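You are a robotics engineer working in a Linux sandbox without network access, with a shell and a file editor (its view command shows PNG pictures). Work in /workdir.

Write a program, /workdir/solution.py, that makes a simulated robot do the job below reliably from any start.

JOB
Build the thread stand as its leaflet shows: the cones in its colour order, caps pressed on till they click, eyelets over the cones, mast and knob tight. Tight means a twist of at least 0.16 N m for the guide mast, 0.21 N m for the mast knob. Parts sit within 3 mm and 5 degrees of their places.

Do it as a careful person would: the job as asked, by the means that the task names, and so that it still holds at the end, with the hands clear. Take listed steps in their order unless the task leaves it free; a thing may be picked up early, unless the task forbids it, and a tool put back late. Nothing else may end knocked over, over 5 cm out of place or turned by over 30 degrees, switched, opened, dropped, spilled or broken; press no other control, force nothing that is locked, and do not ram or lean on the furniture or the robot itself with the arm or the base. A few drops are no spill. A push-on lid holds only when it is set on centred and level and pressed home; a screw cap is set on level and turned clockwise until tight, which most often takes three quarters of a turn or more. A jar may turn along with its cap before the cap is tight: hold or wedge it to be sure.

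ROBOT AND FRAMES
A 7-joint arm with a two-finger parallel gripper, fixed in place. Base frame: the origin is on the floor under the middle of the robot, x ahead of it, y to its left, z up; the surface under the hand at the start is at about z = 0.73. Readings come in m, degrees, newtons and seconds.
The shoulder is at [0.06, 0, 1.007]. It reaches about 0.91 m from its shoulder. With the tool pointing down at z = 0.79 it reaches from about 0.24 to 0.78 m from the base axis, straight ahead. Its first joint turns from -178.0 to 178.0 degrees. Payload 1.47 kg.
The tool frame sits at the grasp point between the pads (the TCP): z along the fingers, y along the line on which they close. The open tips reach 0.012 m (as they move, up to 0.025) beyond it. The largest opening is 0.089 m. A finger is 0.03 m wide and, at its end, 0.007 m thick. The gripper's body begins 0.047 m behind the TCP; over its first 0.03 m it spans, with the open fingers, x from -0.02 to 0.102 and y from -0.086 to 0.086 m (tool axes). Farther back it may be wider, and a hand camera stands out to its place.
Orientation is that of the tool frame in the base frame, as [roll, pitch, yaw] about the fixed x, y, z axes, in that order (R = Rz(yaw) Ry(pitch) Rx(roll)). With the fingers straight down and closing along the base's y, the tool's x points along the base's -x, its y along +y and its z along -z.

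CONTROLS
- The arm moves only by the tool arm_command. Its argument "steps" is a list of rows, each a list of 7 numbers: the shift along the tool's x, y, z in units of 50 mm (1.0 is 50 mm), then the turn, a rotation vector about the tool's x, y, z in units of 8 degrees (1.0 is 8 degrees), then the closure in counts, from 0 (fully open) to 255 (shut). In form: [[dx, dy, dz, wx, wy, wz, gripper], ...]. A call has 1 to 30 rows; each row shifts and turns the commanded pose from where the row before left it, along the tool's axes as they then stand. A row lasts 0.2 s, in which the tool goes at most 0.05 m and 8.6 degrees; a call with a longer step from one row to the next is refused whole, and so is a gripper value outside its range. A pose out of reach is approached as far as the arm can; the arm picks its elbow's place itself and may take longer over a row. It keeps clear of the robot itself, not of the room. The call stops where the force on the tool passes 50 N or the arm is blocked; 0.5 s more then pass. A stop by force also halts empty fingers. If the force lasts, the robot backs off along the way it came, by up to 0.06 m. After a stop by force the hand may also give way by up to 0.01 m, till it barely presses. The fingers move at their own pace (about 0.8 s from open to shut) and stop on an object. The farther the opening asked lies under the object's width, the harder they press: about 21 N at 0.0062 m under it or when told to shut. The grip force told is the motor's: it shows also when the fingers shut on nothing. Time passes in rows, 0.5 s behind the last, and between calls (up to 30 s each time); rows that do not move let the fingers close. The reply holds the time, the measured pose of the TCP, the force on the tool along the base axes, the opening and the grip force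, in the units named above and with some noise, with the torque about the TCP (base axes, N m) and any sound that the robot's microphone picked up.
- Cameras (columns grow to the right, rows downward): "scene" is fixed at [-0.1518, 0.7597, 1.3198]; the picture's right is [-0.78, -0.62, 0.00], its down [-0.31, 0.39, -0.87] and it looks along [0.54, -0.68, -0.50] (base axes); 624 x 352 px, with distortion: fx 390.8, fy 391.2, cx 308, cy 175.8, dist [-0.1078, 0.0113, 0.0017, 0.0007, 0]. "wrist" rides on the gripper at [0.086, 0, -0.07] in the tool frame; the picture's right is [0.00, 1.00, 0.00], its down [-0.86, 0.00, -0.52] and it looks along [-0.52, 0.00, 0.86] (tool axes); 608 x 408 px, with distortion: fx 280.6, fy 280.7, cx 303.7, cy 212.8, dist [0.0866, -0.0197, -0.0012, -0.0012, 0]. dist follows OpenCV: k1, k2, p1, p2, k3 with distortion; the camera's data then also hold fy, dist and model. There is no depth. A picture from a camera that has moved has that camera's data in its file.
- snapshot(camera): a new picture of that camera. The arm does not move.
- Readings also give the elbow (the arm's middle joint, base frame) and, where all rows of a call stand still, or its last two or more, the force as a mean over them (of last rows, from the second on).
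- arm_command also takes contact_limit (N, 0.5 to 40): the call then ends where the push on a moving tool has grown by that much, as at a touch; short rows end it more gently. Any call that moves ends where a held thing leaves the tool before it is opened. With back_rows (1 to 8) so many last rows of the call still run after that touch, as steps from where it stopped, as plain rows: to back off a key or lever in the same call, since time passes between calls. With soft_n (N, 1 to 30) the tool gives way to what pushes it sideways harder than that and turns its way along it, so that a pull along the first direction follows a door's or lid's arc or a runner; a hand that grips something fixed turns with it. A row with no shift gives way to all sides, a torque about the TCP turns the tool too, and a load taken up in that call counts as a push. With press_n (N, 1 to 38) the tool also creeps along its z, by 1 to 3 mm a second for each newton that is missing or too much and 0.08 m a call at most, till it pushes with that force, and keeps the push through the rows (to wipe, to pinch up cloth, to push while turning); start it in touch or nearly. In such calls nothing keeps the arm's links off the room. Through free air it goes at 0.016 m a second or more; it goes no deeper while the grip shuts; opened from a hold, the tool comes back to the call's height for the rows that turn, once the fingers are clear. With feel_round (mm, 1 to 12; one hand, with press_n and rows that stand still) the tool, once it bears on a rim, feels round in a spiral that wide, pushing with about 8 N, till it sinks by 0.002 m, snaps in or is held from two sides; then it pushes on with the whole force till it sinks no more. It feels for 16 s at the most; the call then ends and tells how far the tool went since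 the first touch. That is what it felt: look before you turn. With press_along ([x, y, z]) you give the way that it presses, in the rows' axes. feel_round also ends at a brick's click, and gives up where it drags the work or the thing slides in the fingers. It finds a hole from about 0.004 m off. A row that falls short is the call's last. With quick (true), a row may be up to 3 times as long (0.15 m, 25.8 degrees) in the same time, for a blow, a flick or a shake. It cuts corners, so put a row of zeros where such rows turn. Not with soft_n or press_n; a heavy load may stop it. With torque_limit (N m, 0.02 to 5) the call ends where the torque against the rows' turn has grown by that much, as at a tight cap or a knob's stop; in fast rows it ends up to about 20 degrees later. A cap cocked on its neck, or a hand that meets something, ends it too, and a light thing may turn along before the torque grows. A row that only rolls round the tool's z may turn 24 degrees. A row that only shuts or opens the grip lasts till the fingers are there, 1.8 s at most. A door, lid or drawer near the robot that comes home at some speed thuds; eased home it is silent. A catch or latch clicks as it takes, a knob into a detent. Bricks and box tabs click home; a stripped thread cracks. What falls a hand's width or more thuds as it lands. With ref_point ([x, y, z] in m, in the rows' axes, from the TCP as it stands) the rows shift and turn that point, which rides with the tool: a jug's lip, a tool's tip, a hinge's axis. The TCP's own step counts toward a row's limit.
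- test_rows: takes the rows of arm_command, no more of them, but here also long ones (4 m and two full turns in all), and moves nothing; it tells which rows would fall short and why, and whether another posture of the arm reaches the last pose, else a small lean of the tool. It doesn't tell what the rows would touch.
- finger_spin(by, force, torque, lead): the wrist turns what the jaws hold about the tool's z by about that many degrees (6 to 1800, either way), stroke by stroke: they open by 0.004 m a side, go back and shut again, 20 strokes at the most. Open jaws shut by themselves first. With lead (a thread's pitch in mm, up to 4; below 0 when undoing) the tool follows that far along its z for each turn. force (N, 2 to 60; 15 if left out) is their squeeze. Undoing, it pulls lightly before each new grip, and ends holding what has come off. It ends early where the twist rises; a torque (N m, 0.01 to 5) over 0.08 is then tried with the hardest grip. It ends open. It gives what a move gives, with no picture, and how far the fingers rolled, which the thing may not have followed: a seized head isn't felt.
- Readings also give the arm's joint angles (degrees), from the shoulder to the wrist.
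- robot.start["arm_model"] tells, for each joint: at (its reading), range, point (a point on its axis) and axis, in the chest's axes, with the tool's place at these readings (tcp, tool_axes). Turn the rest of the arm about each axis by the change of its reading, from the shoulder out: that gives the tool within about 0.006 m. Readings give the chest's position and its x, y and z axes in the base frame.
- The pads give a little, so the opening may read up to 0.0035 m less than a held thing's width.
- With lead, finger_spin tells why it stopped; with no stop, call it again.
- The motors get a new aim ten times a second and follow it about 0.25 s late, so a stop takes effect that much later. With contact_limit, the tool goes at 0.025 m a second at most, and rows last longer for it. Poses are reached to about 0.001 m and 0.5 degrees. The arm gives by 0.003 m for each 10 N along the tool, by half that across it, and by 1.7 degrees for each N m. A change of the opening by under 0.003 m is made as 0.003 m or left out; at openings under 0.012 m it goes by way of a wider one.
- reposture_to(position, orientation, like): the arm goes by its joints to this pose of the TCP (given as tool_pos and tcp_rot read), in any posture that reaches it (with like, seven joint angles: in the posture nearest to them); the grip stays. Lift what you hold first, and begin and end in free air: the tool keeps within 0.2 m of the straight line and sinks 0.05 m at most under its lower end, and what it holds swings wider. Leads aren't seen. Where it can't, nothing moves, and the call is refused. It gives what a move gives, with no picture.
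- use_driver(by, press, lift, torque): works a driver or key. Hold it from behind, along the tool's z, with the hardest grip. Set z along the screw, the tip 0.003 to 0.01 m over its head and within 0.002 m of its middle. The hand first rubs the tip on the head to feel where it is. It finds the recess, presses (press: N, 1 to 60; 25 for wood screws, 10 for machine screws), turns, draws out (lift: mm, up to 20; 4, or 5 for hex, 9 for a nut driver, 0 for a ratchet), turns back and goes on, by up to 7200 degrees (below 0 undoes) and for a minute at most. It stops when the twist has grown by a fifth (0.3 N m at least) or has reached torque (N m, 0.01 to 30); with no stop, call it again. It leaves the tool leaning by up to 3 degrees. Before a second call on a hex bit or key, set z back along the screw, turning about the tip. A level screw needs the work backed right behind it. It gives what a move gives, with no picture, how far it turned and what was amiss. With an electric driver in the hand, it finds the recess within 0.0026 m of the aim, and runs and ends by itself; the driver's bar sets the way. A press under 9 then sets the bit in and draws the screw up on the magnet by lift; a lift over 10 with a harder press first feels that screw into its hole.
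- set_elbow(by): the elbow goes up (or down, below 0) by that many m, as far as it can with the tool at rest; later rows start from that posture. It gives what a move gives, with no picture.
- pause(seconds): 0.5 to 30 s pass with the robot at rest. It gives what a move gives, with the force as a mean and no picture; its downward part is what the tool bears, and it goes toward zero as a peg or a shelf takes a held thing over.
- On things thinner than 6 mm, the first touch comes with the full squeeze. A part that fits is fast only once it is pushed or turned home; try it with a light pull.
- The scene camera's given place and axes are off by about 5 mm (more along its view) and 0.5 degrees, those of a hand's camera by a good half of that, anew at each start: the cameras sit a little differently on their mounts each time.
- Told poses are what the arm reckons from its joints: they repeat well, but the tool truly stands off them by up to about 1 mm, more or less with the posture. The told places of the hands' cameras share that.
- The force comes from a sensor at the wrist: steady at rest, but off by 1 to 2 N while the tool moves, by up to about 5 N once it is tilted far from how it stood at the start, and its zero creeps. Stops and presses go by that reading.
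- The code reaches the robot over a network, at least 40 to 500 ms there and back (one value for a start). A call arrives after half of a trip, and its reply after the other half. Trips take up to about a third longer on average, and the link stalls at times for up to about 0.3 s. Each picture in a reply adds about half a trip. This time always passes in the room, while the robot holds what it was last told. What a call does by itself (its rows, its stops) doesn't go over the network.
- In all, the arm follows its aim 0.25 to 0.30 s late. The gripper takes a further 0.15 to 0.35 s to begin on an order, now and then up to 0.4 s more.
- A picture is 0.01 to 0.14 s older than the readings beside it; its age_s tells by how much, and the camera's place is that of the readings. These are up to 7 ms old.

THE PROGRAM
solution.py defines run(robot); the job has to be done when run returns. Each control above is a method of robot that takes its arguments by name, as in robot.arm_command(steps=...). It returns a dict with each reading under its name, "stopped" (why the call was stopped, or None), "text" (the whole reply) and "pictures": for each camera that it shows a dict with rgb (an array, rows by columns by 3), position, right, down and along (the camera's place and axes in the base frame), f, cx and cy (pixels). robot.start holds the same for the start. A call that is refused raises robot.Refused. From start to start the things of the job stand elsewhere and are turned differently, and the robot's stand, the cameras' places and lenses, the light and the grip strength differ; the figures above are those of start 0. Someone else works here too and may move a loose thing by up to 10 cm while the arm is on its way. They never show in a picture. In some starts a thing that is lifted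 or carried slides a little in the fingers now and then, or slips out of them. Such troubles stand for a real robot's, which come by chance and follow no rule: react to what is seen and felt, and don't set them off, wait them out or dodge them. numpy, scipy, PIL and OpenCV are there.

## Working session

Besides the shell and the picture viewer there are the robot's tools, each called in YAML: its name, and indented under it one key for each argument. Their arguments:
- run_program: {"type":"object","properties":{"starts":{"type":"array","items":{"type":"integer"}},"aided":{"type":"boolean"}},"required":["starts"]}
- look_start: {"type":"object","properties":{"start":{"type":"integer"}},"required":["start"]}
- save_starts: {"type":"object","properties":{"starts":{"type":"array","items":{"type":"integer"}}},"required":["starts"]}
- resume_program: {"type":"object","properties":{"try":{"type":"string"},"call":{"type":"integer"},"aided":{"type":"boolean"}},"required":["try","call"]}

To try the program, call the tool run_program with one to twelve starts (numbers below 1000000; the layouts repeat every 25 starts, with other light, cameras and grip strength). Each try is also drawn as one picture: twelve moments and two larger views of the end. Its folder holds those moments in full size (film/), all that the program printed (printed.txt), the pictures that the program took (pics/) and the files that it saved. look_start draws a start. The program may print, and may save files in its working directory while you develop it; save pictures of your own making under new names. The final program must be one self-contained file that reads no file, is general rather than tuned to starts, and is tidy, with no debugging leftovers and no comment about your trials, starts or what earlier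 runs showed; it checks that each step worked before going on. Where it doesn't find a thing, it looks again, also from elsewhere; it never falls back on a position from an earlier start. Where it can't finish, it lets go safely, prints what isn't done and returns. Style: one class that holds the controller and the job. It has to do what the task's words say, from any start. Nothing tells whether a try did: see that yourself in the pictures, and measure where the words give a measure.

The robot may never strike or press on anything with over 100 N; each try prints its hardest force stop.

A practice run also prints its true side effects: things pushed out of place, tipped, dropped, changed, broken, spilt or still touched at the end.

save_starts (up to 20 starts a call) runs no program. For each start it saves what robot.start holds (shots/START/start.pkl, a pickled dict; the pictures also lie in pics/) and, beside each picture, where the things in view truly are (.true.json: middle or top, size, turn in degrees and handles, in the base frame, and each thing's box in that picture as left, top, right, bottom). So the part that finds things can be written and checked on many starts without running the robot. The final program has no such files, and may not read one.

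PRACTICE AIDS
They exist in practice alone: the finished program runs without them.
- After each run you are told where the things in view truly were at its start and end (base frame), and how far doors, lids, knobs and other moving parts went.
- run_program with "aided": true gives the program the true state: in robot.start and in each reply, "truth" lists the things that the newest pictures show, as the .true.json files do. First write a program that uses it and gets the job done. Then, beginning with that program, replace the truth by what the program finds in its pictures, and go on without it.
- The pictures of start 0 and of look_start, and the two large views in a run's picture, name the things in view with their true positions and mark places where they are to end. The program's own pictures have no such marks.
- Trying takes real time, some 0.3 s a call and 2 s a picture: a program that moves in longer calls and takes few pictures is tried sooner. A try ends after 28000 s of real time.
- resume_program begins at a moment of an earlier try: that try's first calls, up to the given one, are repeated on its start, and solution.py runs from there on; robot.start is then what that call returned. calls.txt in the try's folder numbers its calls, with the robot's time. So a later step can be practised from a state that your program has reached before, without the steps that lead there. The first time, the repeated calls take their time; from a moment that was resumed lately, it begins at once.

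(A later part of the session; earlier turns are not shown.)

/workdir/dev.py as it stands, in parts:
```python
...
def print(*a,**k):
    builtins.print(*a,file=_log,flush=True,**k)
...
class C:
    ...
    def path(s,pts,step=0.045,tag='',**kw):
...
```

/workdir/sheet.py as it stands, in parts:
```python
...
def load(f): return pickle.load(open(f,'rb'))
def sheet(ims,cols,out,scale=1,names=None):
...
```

```bash
cd /workdir && ls && cat dev.py && cat vis.py && cat sheet.py && cat cal0.py
```

```text
__pycache__
cal0.py
dev.py
m0.npy
meas.py
pics
runs
sheet.py
shots
solution.py
start0
top.log
v
vis.py
import numpy as np, json, os, pickle, time, builtins
from scipy.spatial.transform import Rotation as Rot
_log=open('log.txt','w')
def print(*a,**k):
    builtins.print(*a,file=_log,flush=True,**k)
def pose(r):
    return np.array(r['tool_pos']), Rot.from_euler('xyz', r['tcp_rot'], degrees=True).as_matrix()
def down(yaw, pitch=0):
    return (Rot.from_euler('z', yaw, degrees=True)*Rot.from_euler('y', pitch, degrees=True)).as_matrix() @ np.diag([-1,1,-1.])
def cnt(mm): return int(np.clip(round((88.9-mm)/0.349),0,255))
def f(v,k=1,n=1): return ' '.join('%.*f'%(n,x*k) for x in v)
class C:
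    def __init__(s, robot):
        s.robot=robot; s.r=robot.start; s.g=0; s.n=0; s.p,s.R=pose(s.r); s.t0=time.time()
    def show(s,tag=''):
        r=s.r
        extra=[l[:70] for l in r['text'].split('\n') if l.split(':')[0] not in ('t','tool_pos','tcp_rot','contact_force','torque','opening','grip_force','joint angles','elbow','chest position','chest axes',"joints allow a turn about the tool's z of")]
        if tag or r['stopped']: print(tag,'t%.0f/%.0f'%(r['t'],time.time()-s.t0),'p',f(r['tool_pos'],1000),'r',f(r['tcp_rot']),'F',f(r['contact_force']),'Tz',r['torque'][2],'o%.1f/%.0f'%(r['opening']*1000,r['grip_force']),'J3/7',f(r['joint angles'][2::4],1,0),*extra)
    def rows(s,p,R,step=0.045,p0=None,R0=None):
        if p0 is None: p0,R0=s.p,s.R
        rv=Rot.from_matrix(R0.T@R).as_rotvec()
        n=int(max(1,np.ceil(np.linalg.norm(p-p0)/step),np.ceil(np.degrees(np.linalg.norm(rv))/8)))
        rows=[];Rk=R0
        for k in range(n):
            rows.append(list(Rk.T@(np.array(p)-p0)/n/0.05)+list(np.degrees(rv)/n/8)+[s.g])
            Rk=Rk@Rot.from_rotvec(rv/n).as_matrix()
        return [[float(v) for v in r] for r in rows]
    def path(s,pts,step=0.045,tag='',**kw):
        rows=[];p0,R0=s.p,s.R
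        for p,R in pts:
            p=np.array(p,float); R=R0 if R is None else R
            rows+=s.rows(p,R,step,p0,R0); p0,R0=p,R
        for i in range(0,len(rows),30):
            s.r=s.robot.arm_command(steps=rows[i:i+30],**kw)
        s.p,s.R=p0,R0
        if s.r['stopped']: s.p[2]=s.r['tool_pos'][2]
        elif np.linalg.norm(s.p-s.r['tool_pos'])>0.0015 and np.linalg.norm(s.r['contact_force'])<3: print('resync',f(s.r['tool_pos']-s.p,1000)); s.p=np.array(s.r['tool_pos'])
        s.show(tag)
    def move(s,p,R=None,**kw): s.path([(p,R)],**kw)
    def z(s,z,**kw): s.move([s.p[0],s.p[1],z],**kw)
    def cmd(s,rows,tag='',**kw):
        s.r=s.robot.arm_command(steps=[[float(v) for v in r]+([s.g] if len(r)==6 else []) for r in rows],**kw); s.show(tag)
        if kw or np.abs([r[:6] for r in rows]).max()>0: s.p,s.R=pose(s.r)
        if 'press_n' in kw: s.p[2]-=s.r['contact_force'][2]*0.0003
    def grip(s,g,tag=''):
        s.g=g; s.cmd([[0]*6],tag)
    def snap(s,name='',cam='wrist'):
        r=s.robot.snapshot(camera=cam)
        pickle.dump(dict(pic=r['pictures'][cam],r={k:v for k,v in s.r.items() if k not in('pictures','truth')},truth=r.get('truth')),open('s%03d_%s.pkl'%(s.n,name),'wb')); s.n+=1
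        return r
    def via(s,p,R,z=1.0,**kw):
        s.path([([s.p[0],s.p[1],max(z,s.p[2])],None),([p[0],p[1],max(z,p[2])],R),(p,R)],**kw)
import numpy as np, cv2, pickle, glob
from scipy.spatial.transform import Rotation as Rot
from scipy.optimize import least_squares
class View:
    def __init__(s,d):
        p=d['pic']; r=d['r']
        s.rgb=p['rgb']; s.img=p['rgb'].astype(np.float32)
        s.c0=np.array(p['position']); A=np.array([p['right'],p['down'],p['along']]); u,_,v=np.linalg.svd(A); s.A0=u@v
        s.K=np.array([[p['f'],0,p['cx']],[0,p['fy'],p['cy']],[0,0,1]]); s.dist=np.array(p['dist'],float)
        s.p=np.array(r['tool_pos']); s.R=Rot.from_euler('xyz',r['tcp_rot'],degrees=True).as_matrix()
        s.mount(np.zeros(6))
    def mount(s,m):
        s.c=s.c0+s.A0.T@m[:3]; s.A=Rot.from_rotvec(m[3:6]).as_matrix()@s.A0
    def project(s,P):
        q=(np.asarray(P)-s.c)@s.A.T; x=q[...,0]/q[...,2]; y=q[...,1]/q[...,2]
        k1,k2,p1,p2,k3=s.dist; r=x*x+y*y; g=1+r*(k1+r*(k2+r*k3))
        return np.stack([s.K[0,0]*(x*g+2*p1*x*y+p2*(r+2*x*x))+s.K[0,2], s.K[1,1]*(y*g+p1*(r+2*y*y)+2*p2*x*y)+s.K[1,2]],-1)
    def ray(s,uv):
        uv=np.asarray(uv,float); n=cv2.undistortPointsIter(uv.reshape(-1,1,2),s.K,s.dist,None,None,(3,20,1e-9)).reshape(-1,2)
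        return (np.c_[n,np.ones(len(n))]@s.A).reshape(uv.shape[:-1]+(3,))
    def onz(s,uv,z):
        d=s.ray(uv); return s.c+d*((z-s.c[2])/d[...,2])[...,None]
    def sample(s,uv):
        uv=uv.astype(np.float32); return cv2.remap(s.img,uv[...,0],uv[...,1],cv2.INTER_CUBIC,borderMode=cv2.BORDER_REPLICATE)
    def patch(s,o,ex,ey,xs,ys):
        P=np.array(o)+xs[None,:,None]*np.array(ex)+ys[:,None,None]*np.array(ey)
        return s.sample(s.project(P)).clip(0,255).astype(np.uint8)
def views(d):
    return [View(pickle.load(open(f,'rb'))) for f in sorted(glob.glob(d+'/s[0-9]*.pkl'))]
def circ(c,r,n=32):
    t=np.arange(n)*2*np.pi/n; return np.array(c)+r*np.c_[np.cos(t),np.sin(t),0*t]
def edges(v,P,P2,rng,sign=0):
    uv=v.project(P); t=v.project(P2)-uv; t/=np.linalg.norm(t,axis=1)[:,None]; n=np.c_[t[:,1],-t[:,0]]
    s=np.arange(-rng-1,rng+1.01,0.25)
    prof=sum(v.sample(uv[:,None]+s[None,:,None]*n[:,None]+k*t[:,None]) for k in (-.7,0,.7))/3
    d=prof[:,4:]-prof[:,:-4]; s=s[2:-2]
    m=np.linalg.norm(d,axis=2) if sign==0 else sign*d.sum(2)
    i=m[:,1:-1].argmax(1)+1; k=np.arange(len(P)); a,b,c=m[k,i-1],m[k,i],m[k,i+1]
    off=s[i]+0.25*np.clip(0.5*(a-c)/np.minimum(a-2*b+c,-1e-6),-1,1)
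    return uv+off[:,None]*n,n,b
import sys,glob,pickle,cv2,numpy as np
def load(f): return pickle.load(open(f,'rb'))
def sheet(ims,cols,out,scale=1,names=None):
    h=max(i.shape[0] for i in ims); w=max(i.shape[1] for i in ims)
    rows=(len(ims)+cols-1)//cols
    S=np.zeros((rows*h,cols*w,3),np.uint8)
    for k,i in enumerate(ims):
        i=np.ascontiguousarray(i).copy()
        if names: cv2.putText(i,str(names[k]),(3,12),0,0.45,(255,255,0),1)
        S[k//cols*h:k//cols*h+i.shape[0],k%cols*w:k%cols*w+i.shape[1]]=i
    if scale!=1: S=cv2.resize(S,None,fx=scale,fy=scale,interpolation=cv2.INTER_CUBIC if scale>1 else cv2.INTER_AREA)
    cv2.imwrite(out,S[...,::-1])
if __name__=='__main__':
    d=sys.argv[1]; idx=eval(sys.argv[2]); cols=int(sys.argv[3]); sc=float(sys.argv[4])
    crop=eval(sys.argv[5]) if len(sys.argv)>5 else None
    fs=[glob.glob(f'{d}/s{i:03d}_*.pkl')[0] for i in idx]
    ims=[load(f)['pic']['rgb'] for f in fs]
    if crop: ims=[i[crop[1]:crop[3],crop[0]:crop[2]] for i in ims]
    sheet(ims,cols,'v/a.png',sc,[f.split('/')[-1][:-4] for f in fs])
from vis import *
V=views('runs/005_start0')
use=[0,1,2,3,4,5,6,7,8,11,12,19,20,21,22,26,27]
# initial hole places
v=V[5]; print(v.onz(np.array([[160,162],[282,163],[403,162],[534,160],[338,240]]),0.765))
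v=V[6]; print(v.onz(np.array([[209,88],[409,87]]),0.765))
x=np.r_[np.zeros(6),0.510,0.05,0.763,0,0.072,0.0063]
def holes(x):
    return [np.array([x[6]-np.sin(x[9])*k*x[10],x[7]+np.cos(x[9])*k*x[10],x[8]]) for k in (-1.5,-.5,.5,1.5)]
obs=[]
for i in use:
    v=V[i]; g=v.img.mean(2)
    for k,h in enumerate(holes(x)):
        uv=v.project(h)
        if not(15<uv[0]<590 and 15<uv[1]<(255 if abs(uv[0]-304)>90 else 390)): continue
        if (h-v.c)@v.A[2]<0.03: continue
        u,w=uv.astype(int); r=25
        sub=cv2.GaussianBlur(g,(0,0),1)[max(0,w-r):w+r,max(0,u-r):u+r]
        m=sub<sub.min()+0.3*(np.median(sub)-sub.min())
        n,l,st,ce=cv2.connectedComponentsWithStats(m.astype(np.uint8)); j=l.flat[sub.argmin()]
        obs.append((i,k,ce[j]+[max(0,u-r),max(0,w-r)]))
def res(x):
    H=holes(x); o=[]
    for i,k,uv in obs:
        V[i].mount(x[:6]); o.append(V[i].project(H[k])-uv)
    return np.concatenate(o)
x=least_squares(res,x,loss='cauchy',x_scale=1e-3).x; r=res(x).reshape(-1,2); print(x.round(4),np.abs(r).mean())
obs=[o for o,e in zip(obs,r) if np.linalg.norm(e)<4]
for rng in (3,2,1.5):
    E=[]
    for i,k,_ in obs:
        V[i].mount(x[:6]); P=circ(holes(x)[k],x[11]); uv,n,b=edges(V[i],P,P+(np.roll(P,-1,0)-np.roll(P,1,0))*0.05,rng); E.append((i,k,uv,n))
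    def res2(x):
        H=holes(x); o=[]
        for i,k,uv,n in E:
            V[i].mount(x[:6]); o.append(((V[i].project(circ(H[k],x[11]))-uv)*n).sum(1))
        return np.concatenate(o)
    x=least_squares(res2,x,loss='cauchy',f_scale=0.5,x_scale=1e-3).x; print((x*1000).round(2),np.degrees(x[3:6]),np.abs(res2(x)).mean())
for (i,k,uv,n),r in zip(E,res2(x).reshape(len(E),-1)):
    print((i,k),np.linalg.lstsq(n,r,rcond=None)[0].round(2),end=' ')
np.save('m0.npy',x[:6])
```

```bash
cd /workdir && ls runs && ls runs/009_start5 runs/009_start100 && cat solution.py
```

```text
002_start1
004_start0
005_start0
006_start0
007_start0
007_start25
008_start25
008_start50
009_start100
009_start11
009_start12
009_start125
009_start17
009_start18
009_start20
009_start22
009_start25
009_start5
009_start75
009_start8
runs/009_start100:
acc.pk
calls.txt
film
film.png
log.txt
pics
printed.txt
s000_g89.pkl
s001_g55.pkl
s002_g28.pkl
s003_g0.pkl
s004_side.pkl
s005_side.pkl
solution.py

runs/009_start5:
calls.txt
film
film.png
log.txt
pics
printed.txt
s000_a.pkl
s001_s.pkl
s002_s.pkl
s003_s.pkl
s004_s.pkl
s005_s.pkl
s006_c.pkl
s007_c.pkl
s008_c.pkl
s009_c.pkl
s010_c.pkl
s011_t.pkl
s012_t.pkl
s013_t.pkl
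s014_t.pkl
solution.py
import sys; sys.path.insert(0,'/workdir')
from dev import *
def run(robot):
    c=C(robot)
    g=[t for t in robot.start['truth'] if t['name']=='thread guide'][0]
    if not (g['yaw']==-90 and abs(g['centre'][1]-0.05)<0.001 and abs(g['centre'][0]-0.358)<0.002): return survey(c,robot,g)
    st=int(os.getcwd().split('start')[-1])
    c.r=robot.reposture_to(position=[0.45,0.2,1.03],orientation=[180,0,150],like=[24,0,0,100,0,80,-126]); c.p,c.R=pose(c.r)
    {25:A,75:A,100:G,125:B}[st](c,robot)
def survey(c,robot,g):
    a=g['yaw']+90; Q=Rot.from_euler('z',a,degrees=True).as_matrix(); o=np.array([*g['centre'][:2],0])
    L=lambda x,y,z: o+Q@np.array([x,y,0])/1000+[0,0,z/1000]
    p=L(60,0,1080); az=np.degrees(np.arctan2(p[1],p[0]-0.06))
    c.r=robot.reposture_to(position=p.tolist(),orientation=[180,0,a+90],like=[az,0,0,100,0,80,-90]); c.p,c.R=pose(c.r); c.show('rep')
    c.snap('a')
    c.move(L(80,-150,1080),down(a-90,10)); c.snap('s')
    c.move(L(150,-300,1080),down(a-180,15)); c.snap('s')
    c.move(L(150,0,1080),down(a-180,15)); c.snap('s')
    c.move(L(150,300,1080),down(a-180,15)); c.snap('s')
    c.move(L(80,180,1080),down(a-270,10)); c.snap('s')
    c.move(L(110,-20,1000),down(a-300,0)); c.snap('c')
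    c.move(L(120,0,880),down(a-300,-20)); c.snap('c')
    c.move(L(130,0,880),down(a-180,25)); c.snap('c')
    c.move(L(120,0,880),down(a-70,-20)); c.snap('c')
    c.move(L(120,0,950),down(a-40,0),tag='x'); c.snap('c')
    T=[t for t in robot.start['truth'] if ('seat' in t['name'] or 'cap' in t['name']) and t['tilt']>5][:2]
    for t in T:
        p=np.array(t['centre']); az=np.degrees(np.arctan2(p[1],p[0]-0.06)); r=np.hypot(p[1],p[0]-0.06)
        c.path([([c.p[0],c.p[1],1.03],None)]); c.move([*(p[:2]*0.9),1.03],down(az-60))
        c.move([*(p[:2]*0.9),0.92]); c.snap('t')
        c.move([*(p[:2]*0.95),0.92],down(az-170,-0+20),tag='t'); c.snap('t')
        c.move([*(p[:2]*0.9),1.03],down(az-60))
def servo(c,xy,z,R):
    for k in range(4):
        p,Rm=pose(c.r); e=np.array(xy)-(p+Rm@c.tip)[:2]
        print('err',f(e,1000))
        if np.linalg.norm(e)<0.0004: break
        c.move(c.p+[*e,0])
def A(c,robot):
    H=np.array([0.4975,0.0504+0.114]); R=down(-50); big=int(os.getcwd().split('start')[-1])==75
    c.g=cnt(30)
    c.via([0.565,-0.151,0.875],down(-80),1.0); c.grip(255,'grip'); p,Rm=pose(c.r); c.tip=Rm.T@(np.array([0.565,-0.1508,0.739])-p); c.tip[1]=0
    c.z(0.925); c.move([*H,0.925],R); c.z(0.905); servo(c,H+[0,0.0025*big],0.905,R); c.snap('pinheld')
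    c.z(0.890,step=0.003,contact_limit=3,tag='try')
    if c.p[2]>0.897: c.cmd([[0]*6]*2,'feel',press_n=8,feel_round=4)
    c.z(0.865,step=0.003,contact_limit=4,tag='deep')
    c.cmd([[0]*6]*6,'press',press_n=12); c.cmd([[0]*6]*6,'press',press_n=24); c.snap('pinin')
    c.z(c.p[2]+0.014,step=0.002,tag='pull')
    c.z(0.865,step=0.003,contact_limit=15,tag='deep')
    c.grip(cnt(30)); c.z(0.93,tag='up'); c.snap('pinin')
    c.g=cnt(50)
    c.via([0.470,-0.175,0.769],down(-80),0.93); c.grip(255,'grip'); p,Rm=pose(c.r); c.tip=Rm.T@(np.array([0.47,-0.175,0.739])-p); c.tip[1]=0
    c.via([*H,0.922],R,0.935); servo(c,H+[0,0.0015*big],0,R); c.snap('seatheld')
    c.z(0.905,step=0.002,contact_limit=3,tag='try')
    if c.p[2]>0.908: c.cmd([[0]*6]*2,'feel',press_n=8,feel_round=4)
    c.z(0.83,step=0.005,contact_limit=3,tag='deep')
    c.z(c.p[2]+0.003); c.grip(cnt(45),'drop'); c.snap('seatdown')
    c.z(0.93); c.snap('seatdown')
    c.g=cnt(65)
    c.via([0.478,0.330,0.835],down(-10),0.93); c.grip(255,'grip')
    c.via([H[0],H[1]+0.002*big,1.0],R,1.0); c.snap('coneheld')
    c.z(0.85,step=0.005,contact_limit=3,tag='deep'); c.snap('coneon')
    c.grip(cnt(55),'drop'); c.z(0.93); c.snap('coneon')
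    c.g=cnt(45)
    c.via([0.403,0.414,0.766],down(-10),0.93); c.grip(255,'grip'); p,Rm=pose(c.r); c.tip=Rm.T@(np.array([0.403,0.414,0.739])-p); c.tip[1]=0
    c.via([*H,0.918],R,0.93); servo(c,H+[0,0.0015*big],0,R); c.snap('capheld')
    c.z(0.89,step=0.002,contact_limit=3,tag='try'); c.snap('capon')
    if big: c.cmd([[0]*6]*2,'feel',press_n=8,feel_round=4)
    for F in (8,14,20,28): c.cmd([[0]*6]*6,'press %d'%F,press_n=F)
    c.snap('capon'); c.grip(cnt(45),'drop'); c.z(0.93); c.snap('capon')
def G(c,robot):
    sc=robot.start['pictures']['scene']; cp=np.array(sc['position']); al=np.array(sc['along'])
    p=cp+al*0.45; p[2]=max(p[2]-0.08,1.0); print('cam',cp,p)
    yaw=np.degrees(np.arctan2(al[1],al[0]))
    c.move(p,down(yaw+10),tag='x')
    c.move(p,down(yaw),tag='x')
    for w in (89,55,28,0): c.grip(cnt(w)); c.snap('g%d'%w,'scene')
    c.move(p,down(yaw-90),tag='x'); c.snap('side','scene'); c.grip(0); c.snap('side','scene')
    c.move([0.45,0.2,1.0],down(-70))
    rng=np.random.default_rng(0); D=[]
    for k in range(40):
        d=rng.normal(size=3)*[0.001,0.003,0.01,0.0005][k%4]; c.cmd2=None
        rows=c.rows(c.p+d,c.R); c.r=robot.arm_command(steps=rows); c.p=c.p+d
        D.append((c.p.copy(),c.r['tool_pos'],c.r['tcp_rot'],c.r['joint angles']))
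    pickle.dump(D,open('acc.pk','wb'))
    print(robot.test_rows(steps=[[0,4,0,0,0,0,0],[0,0,0,0,0,-20,0],[20,0,0,0,0,0,0]]))
def B(c,robot):
    S=np.array([0.5575,0.0504])
    c.g=cnt(45)
    c.via([0.5645,0.25,0.912],down(-30),1.0); c.grip(255,'grip'); p,Rm=pose(c.r); c.tip=Rm.T@(np.array([0.5645,0.25,0.739])-p); c.tip[1]=0
    c.path([([0.5645,0.25,0.965],None),([*S,0.965],down(-25)),([*S,0.954],None)]); servo(c,S,0,0)
    c.z(0.935,step=0.002,contact_limit=3,tag='try')
    if c.p[2]>0.945: c.cmd([[0]*6]*2,'feel',press_n=8,feel_round=4)
    c.move([*S,c.p[2]])
    def spin(w):
        for k in range(9):
            c.cmd([[0,0,0.083/50,0,0,3]]*12,'turn',torque_limit=0.12)
            if c.r['stopped']: break
            if w>38: c.snap('turn')
            c.cmd([[0]*6+[cnt(w)]]+[[0,0,0,0,0,0,cnt(w)]]*3+[[0,0,0,0,0,-3,cnt(w)]]*12); c.move([*S,c.p[2]],down(-25)) if 0 else None; c.grip(255)
    spin(36)
    c.r=robot.finger_spin(by=360,force=20,torque=0.25,lead=1.25); c.p,c.R=pose(c.r); c.show('spin'); c.g=cnt(40)
    c.z(1.01); c.snap('mast')
    c.move([0.351,0.05,1.01],down(180)); c.g=cnt(32); c.z(0.84); c.snap('guide')
    c.z(0.79); c.z(0.771,step=0.004,contact_limit=4,tag='t'); c.z(c.p[2]+0.001); c.grip(255,'grip'); c.snap('guide'); p,Rm=pose(c.r); c.tip=Rm.T@(np.array([0.3855,0.05,0.751])-p); c.tip[1]=0
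    c.z(1.01,tag='lift'); c.snap('guideheld')
    c.move([S[0]-0.0345,S[1],1.01]); c.z(1.0); servo(c,S,0,0); c.snap('guideheld')
    c.z(0.95,step=0.002,contact_limit=4,tag='try'); c.snap('guideon')
    if c.p[2]>0.966: c.cmd([[0]*6]*3,'feel',press_n=10,feel_round=3)
    c.grip(cnt(32),'drop'); c.z(1.02); c.snap('guideon')
    c.move([0.45,-0.1,1.02],down(-110))
    c.g=cnt(48)
    c.via([0.3664,-0.3987,0.757],down(-100),1.02); c.grip(255,'grip'); p,Rm=pose(c.r); c.tip=Rm.T@(np.array([0.3664,-0.3987,0.73])-p); c.tip[1]=0
    c.via([*S,1.003],down(-25),1.02); servo(c,S,0,0); c.snap('knobheld')
    c.z(0.97,step=0.002,contact_limit=3,tag='try'); c.snap('knobon')
    spin(40); c.snap('pre')
    for T in (0.3,0.45,0.7,1.0):
        c.r=robot.finger_spin(by=200,force=20,torque=T,lead=1.25); c.p,c.R=pose(c.r); c.show('spin %s'%T); c.g=cnt(44); c.snap('spun')
    c.z(1.04); c.snap('end'); c.snap('end','scene')
```

```bash
cd /workdir && python3 sheet.py runs/009_start18 "range(0,12)" 3 1 && cat runs/009_start18/log.txt
```

```text
rep t2/2 p 401.0 330.7 1079.8 r -179.7 0.2 135.0 F 0.0 -0.1 0.4 Tz 0.01 o88.7/0 J3/7 -2 -91
resync 0.2 -1.9 1.2
resync -1.7 1.1 0.0
resync 0.9 1.6 -0.5
x t40/47 p 443.5 373.0 950.1 r 179.3 0.1 -174.6 F 0.1 0.1 0.5 Tz 0.01 o88.7/0 J3/7 5 -141
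resync -6.2 6.0 -1.9
resync 1.3 1.4 -0.2
t t53/64 p 767.0 105.9 919.8 r -179.7 -20.0 19.7 F 0.0 0.1 0.2 Tz 0.0 o88.7/0 J3/7 -23 -26
resync -1.3 -2.0 -4.7
resync -1.7 -0.6 -0.9
resync 25.3 28.4 7.4
resync -0.8 3.8 -1.1
t t73/90 p 79.9 638.1 920.5 r 179.6 -21.2 95.6 F 0.1 -0.4 0.2 Tz 0.02 o88.7/0 J3/7 13 -6
resync -1.1 -2.6 0.1
```

View /workdir/v/a.png

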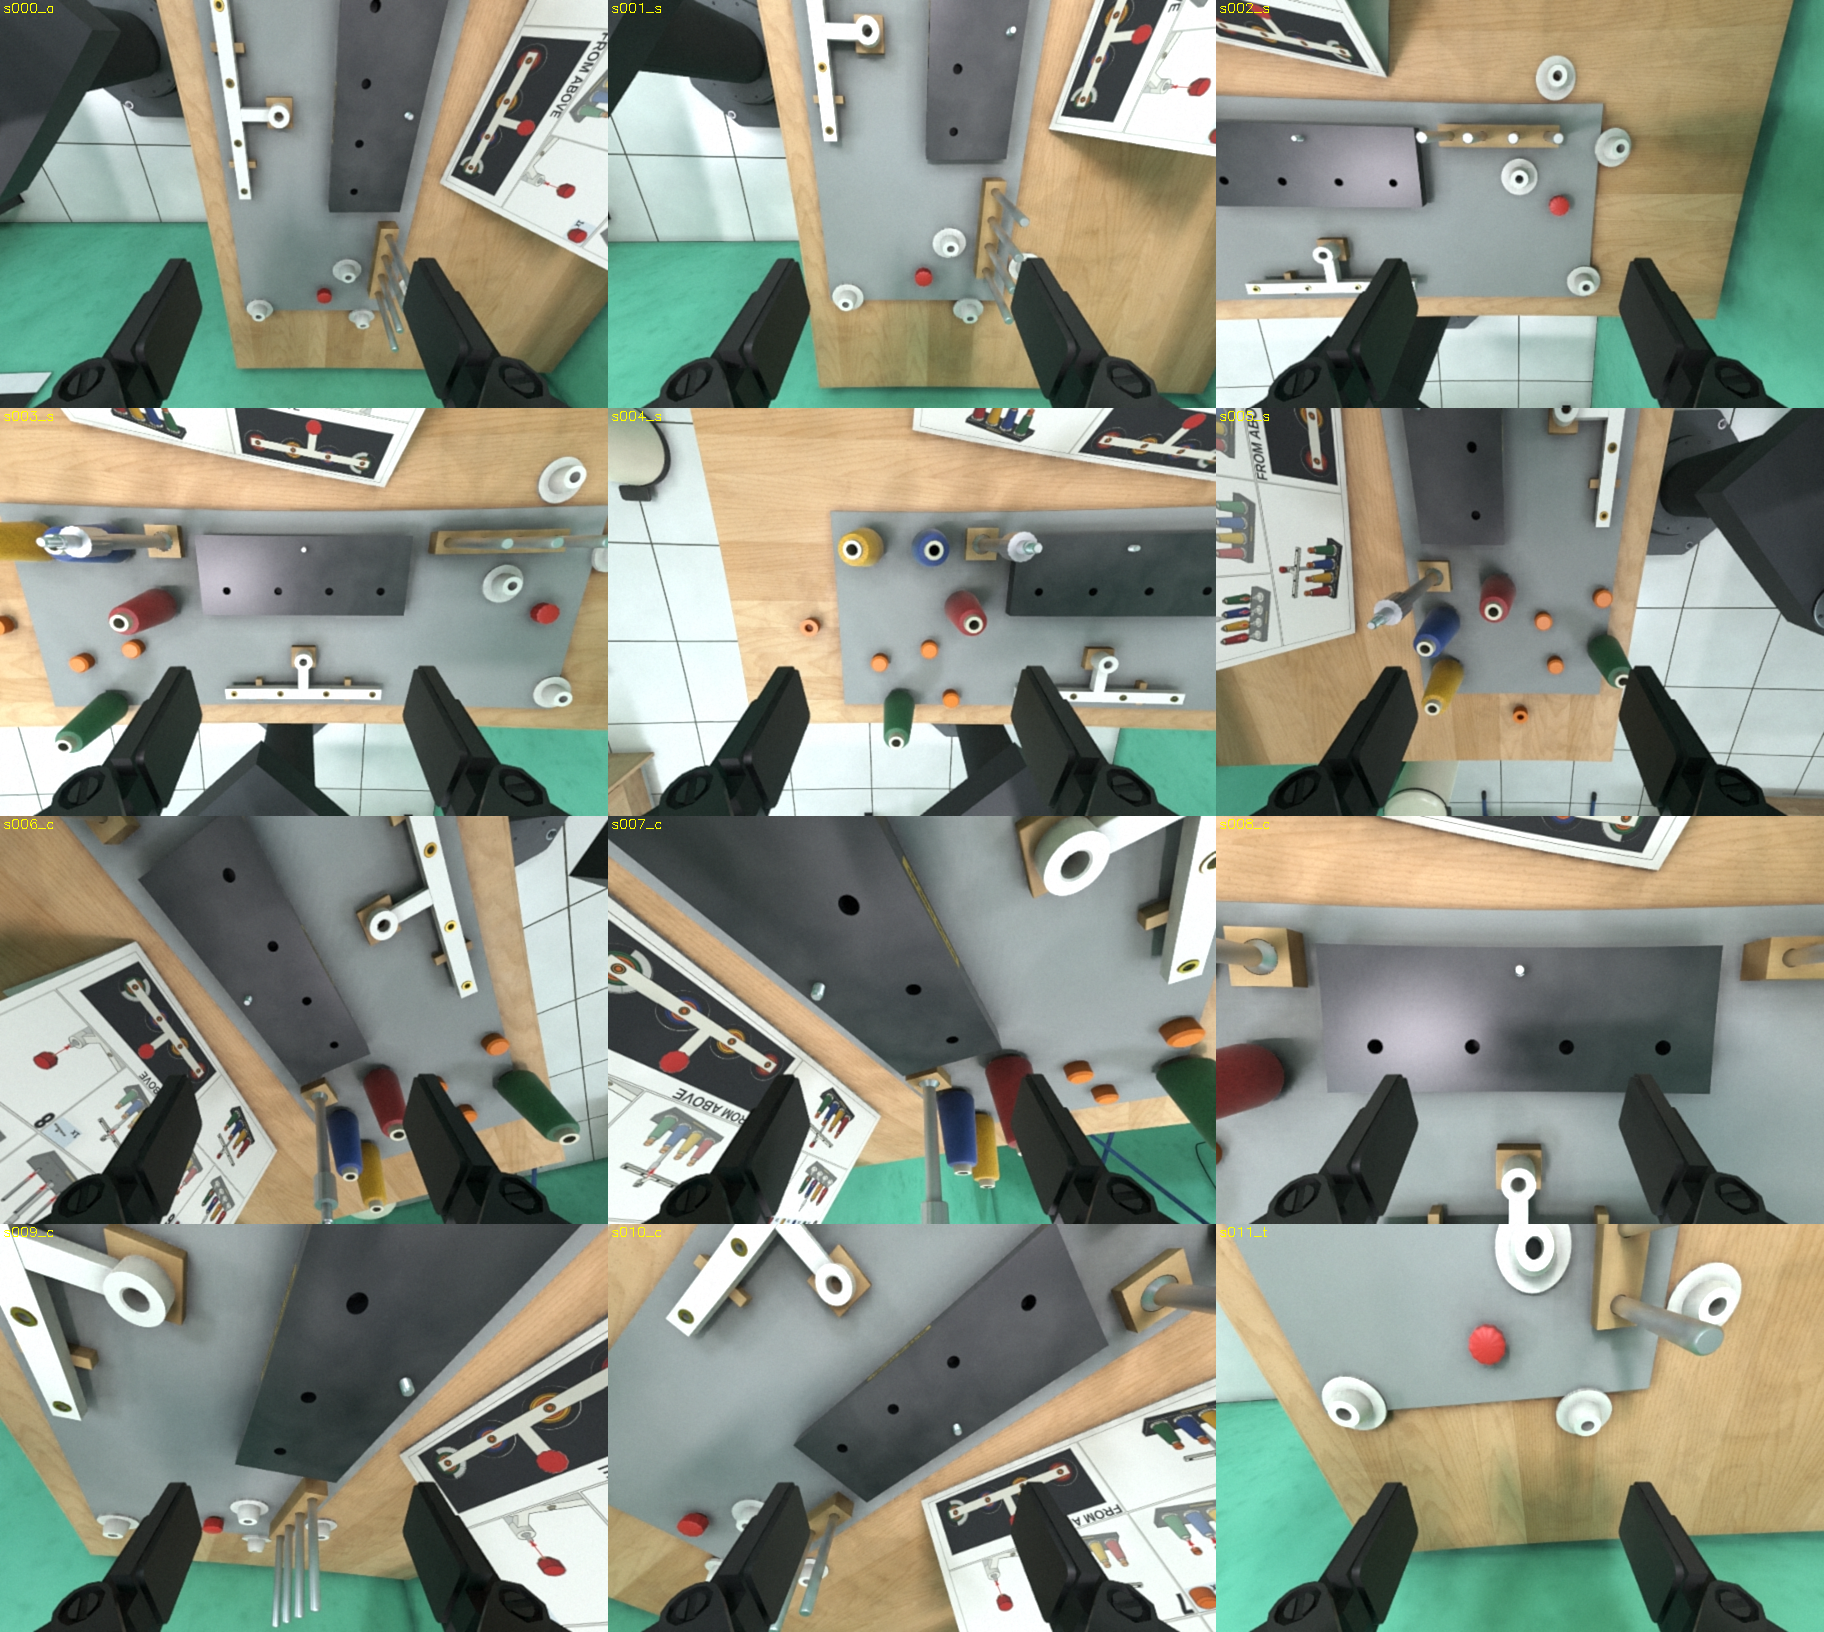

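```bash
cd /workdir && python3 - <<'E'
from sheet import *
ims=[];n=[]
for s in (5,8,11,12,17,20,22):
    for i in (2,4):
        f=glob.glob(f'runs/009_start{s}/s{i:03d}_*.pkl')[0]; ims.append(load(f)['pic']['rgb'][:340]); n.append(s)
sheet(ims,4,'v/a.png',0.8,n)
E
python3 - <<'E'
import os; os.chdir('/workdir')
import sys; sys.path.insert(0,'.')
from sheet import *
fs=sorted(glob.glob('runs/009_start100/s0*.pkl'))
sheet([load(f)['pic']['rgb'] for f in fs],3,'v/b.png',1,[f[-10:] for f in fs])
import pickle
D=pickle.load(open('runs/009_start100/acc.pk','rb'))
np.set_printoptions(precision=2,suppress=True,linewidth=150)
for i,(c,p,r,j) in enumerate(D):
    print(((c-D[i-1][0])*1000), (np.array(p)-c)*1000, r)
E
tail -3 runs/009_start100/log.txt
```

```text
[-12.53 -49.16 -45.44] [ 0.57 -0.17  0.16] [-179.8, -0.2, 110.2]
[ 0.31 -1.61  1.08] [ 0.56 -0.26  0.27] [-179.7, -0.2, 110.1]
[13.04  9.47 -7.04] [0.32 0.17 0.31] [-179.7, -0.2, 110.2]
[-0.63 -0.31  0.02] [0.85 0.18 0.39] [-179.8, -0.2, 110.2]
[-2.33 -0.22 -1.25] [ 0.28 -0.4   1.14] [-179.8, -0.2, 110.2]
[-2.2  -1.63 -0.95] [ 0.77 -0.57  0.59] [-179.7, -0.2, 110.2]
[ 4.12 10.43 -1.29] [ 0.46 -0.49 -0.03] [-179.7, -0.2, 110.2]
[ 0.68 -0.33  0.18] [0.17 0.24 0.1 ] [-179.7, -0.2, 110.2]
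[ 0.9   0.09 -0.74] [ 0.27 -0.36  0.84] [-179.8, -0.2, 110.1]
[-2.77 -1.37  0.66] [0.04 0.02 0.28] [-179.8, -0.2, 110.2]
[-10.1   -2.09  -1.59] [0.43 0.11 0.47] [-179.8, -0.2, 110.2]
[0.27 0.11 0.18] [ 0.26 -0.1   0.39] [-179.8, -0.2, 110.2]
[-0.65 -0.13  0.78] [-0.08 -0.37  0.51] [-179.8, -0.2, 110.2]
[ 4.48 -3.78  4.54] [ 0.14 -0.59  0.37] [-179.7, -0.2, 110.1]
[13.46  7.81  2.64] [ 0.68 -0.3   0.42] [-179.7, -0.2, 110.1]
[-0.16  0.73  0.98] [ 0.23 -0.13  0.24] [-179.8, -0.2, 110.2]
[1.8  1.32 0.36] [ 0.03 -0.05  0.99] [-179.7, -0.2, 110.2]
[-3.62 -0.01  1.97] [ 0.16 -0.13  0.02] [-179.8, -0.2, 110.2]
[-12.88   3.95   4.3 ] [ 0.04 -0.09  0.22] [-179.8, -0.2, 110.2]
[ 0.35 -0.59 -0.33] [ 0.39 -0.49  0.65] [-179.7, -0.2, 110.1]
[-0.44 -1.17  1.74] [ 0.23 -0.52  0.11] [-179.8, -0.2, 110.1]
[-1.49  0.99 -0.78] [ 0.22 -0.31  1.08] [-179.8, -0.2, 110.2]
[15.83 13.2   6.33] [0.28 0.29 1.15] [-179.7, -0.2, 110.2]
[-1.1   0.03  0.34] [ 0.08 -0.24  0.31] [-179.7, -0.2, 110.2]
[ 1.   -0.62  1.82] [ 0.78 -0.32  0.59] [-179.8, -0.2, 110.1]
[-3.96 -1.98  2.81] [0.34 0.36 0.58] [-179.8, -0.2, 110.2]
[ 0.49 20.02  1.89] [ 0.55 -0.46  0.2 ] [-179.7, -0.2, 110.1]
[-0.32 -0.19 -0.55] [ 0.57 -0.27  0.54] [-179.8, -0.2, 110.2]
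[-1.28  0.63  0.58] [ 0.64 -0.2   0.36] [-179.8, -0.2, 110.2]
[ 3.88 -2.26  5.07] [ 0.46 -0.04  0.49] [-179.7, -0.2, 110.1]
[-2.87 15.74 -4.33] [ 0.34 -0.58  0.82] [-179.8, -0.2, 110.1]
[-0.37  0.12  0.52] [ 0.7  -0.31  0.11] [-179.8, -0.2, 110.2]
[ 0.16 -0.59 -1.34] [0.44 0.18 0.55] [-179.8, -0.2, 110.2]
[-4.2   1.51  2.97] [ 0.35 -0.23  0.48] [-179.7, -0.2, 110.2]
[ -1.64 -10.74   8.73] [ 0.09 -0.49  0.35] [-179.8, -0.2, 110.2]
[-0.64 -0.36  0.31] [0.83 0.17 0.14] [-179.8, -0.2, 110.2]
[-2.25  0.39 -0.58] [ 0.88 -0.12  0.82] [-179.8, -0.2, 110.2]
[ 0.33 -0.23  0.61] [0.65 0.01 0.11] [-179.8, -0.2, 110.2]
[ 6.94 -7.58 14.21] [ 0.11 -0.31  0.2 ] [-179.7, -0.2, 110.2]
[0.36 0.42 0.58] [ 0.85 -0.03  1.32] [-179.8, -0.2, 110.2]
x t6/7 p 233.5 556.2 1000.7 r -179.9 0.0 107.7 F 0.1 0.0 0.0 Tz 0.0 o88.8/0 J3/7 22 -30
x t16/19 p 234.2 556.0 1000.7 r 179.8 0.2 17.6 F 0.2 -0.1 0.1 Tz 0.0 o0.0/23 J3/7 10 58
{'stopped': None, 'text': 'would fall short: row 1, 2, 3 (row 1: the arm is stretched; short by 0.014 m and 0.0 degrees; no clear posture reaches the last pose from here)', 'would fall short': 'row 1, 2, 3 (row 1: the arm is stretched; short by 0.014 m and 0.0 degrees; no clear posture reaches the last pose from here)', 'truth': [{'name': 'spool pin', 'centre': [0.565, -0.151, 0.81], 'size': [0.012, 0.012, 0.142], 'yaw': -90.0, 'tilt': 0, 'foot_top_z': [0.739, 0.881]}, {'name': 'cone seat', 'centre': [0.47, -0.175, 0.751], 'size': [0.056, 0.056, 0.024], 'yaw': -90.0, 'tilt': 0, 'foot_top_z': [0.739, 0.763]}, {'name': 'red thread cone', 'centre': [0.478, 0.33, 0.791], 'size': [0.054, 0.054, 0.104], 'yaw': 125.0, 'tilt': 0, 'foot_top_z': [0.739, 0.843]}, {'name': 'spool pin', 'centre': [0.565, -0.197, 0.81], 'size': [0.012, 0.012, 0.142], 'yaw': -90.0, 'tilt': 0, 'foot_top_z': [0.739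, 0.881]}, {'name': 'cone seat', 'centre': [0.416, -0.272, 0.751], 'size': [0.056, 0.056, 0.024], 'yaw': 50.0, 'tilt': 0, 'foot_top_z': [0.739, 0.763]}, {'name': 'yellow thread cone', 'centre': [0.383, 0.305, 0.791], 'size': [0.054, 0.054, 0.104], 'yaw': -105.0, 'tilt': 0, 'foot_top_z': [0.739, 0.843]}, {'name': 'spool pin', 'centre': [0.565, -0.243, 0.81], 'size': [0.012, 0.012, 0.142], 'yaw': -90.0, 'tilt': 0, 'foot_top_z': [0.739, 0.881]}, {'name': 'cone seat', 'centre': [0.304, -0.206, 0.751], 'size': [0.056, 0.056, 0.024], 'yaw': -39.0, 'tilt': 0, 'foot_top_z': [0.739, 0.763]}, {'name': 'blue thread cone', 'centre': [0.56, 0.325, 0.791], 'size': [0.054, 0.054, 0.104], 'yaw': -90.0, 'tilt': 0, 'foot_top_z': [0.739, 0.843]}, {'name': 'spool pin', 'centre': [0.565, -0.289, 0.81], 'size': [0.012, 0.012, 0.142], 'yaw': -90.0, 'tilt': 0, 'foot_top_z': [0.739, 0.881]}, {'name': 'cone seat', 'centre': [0.643, -0.352, 0.742], 'size': [0.056, 0.056, 0.024], 'yaw': 85.0, 'tilt': 0, 'foot_top_z': [0.73, 0.754]}, {'name': 'green thread cone', 'centre': [0.298, 0.288, 0.791], 'size': [0.054, 0.054, 0.104], 'yaw': 5.0, 'tilt': 0, 'foot_top_z': [0.739, 0.843]}, {'name': 'thread guide', 'centre': [0.358, 0.05, 0.761], 'size': [0.256, 0.083, 0.02], 'yaw': -90.0, 'tilt': 0, 'foot_top_z': [0.751, 0.771]}, {'name': 'spool cap', 'centre': [0.342, 0.481, 0.744], 'size': [0.028, 0.028, 0.018], 'yaw': 133.0, 'tilt': 25, 'foot_top_z': [0.727, 0.761]}, {'name': 'spool cap', 'centre': [0.403, 0.414, 0.748], 'size': [0.028, 0.028, 0.018], 'yaw': 8.0, 'tilt': 0, 'foot_top_z': [0.739, 0.757]}, {'name': 'spool cap', 'centre': [0.305, 0.412, 0.748], 'size': [0.028, 0.028, 0.018], 'yaw': -52.0, 'tilt': 0, 'foot_top_z': [0.739, 0.757]}], 'pictures': {}}
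```

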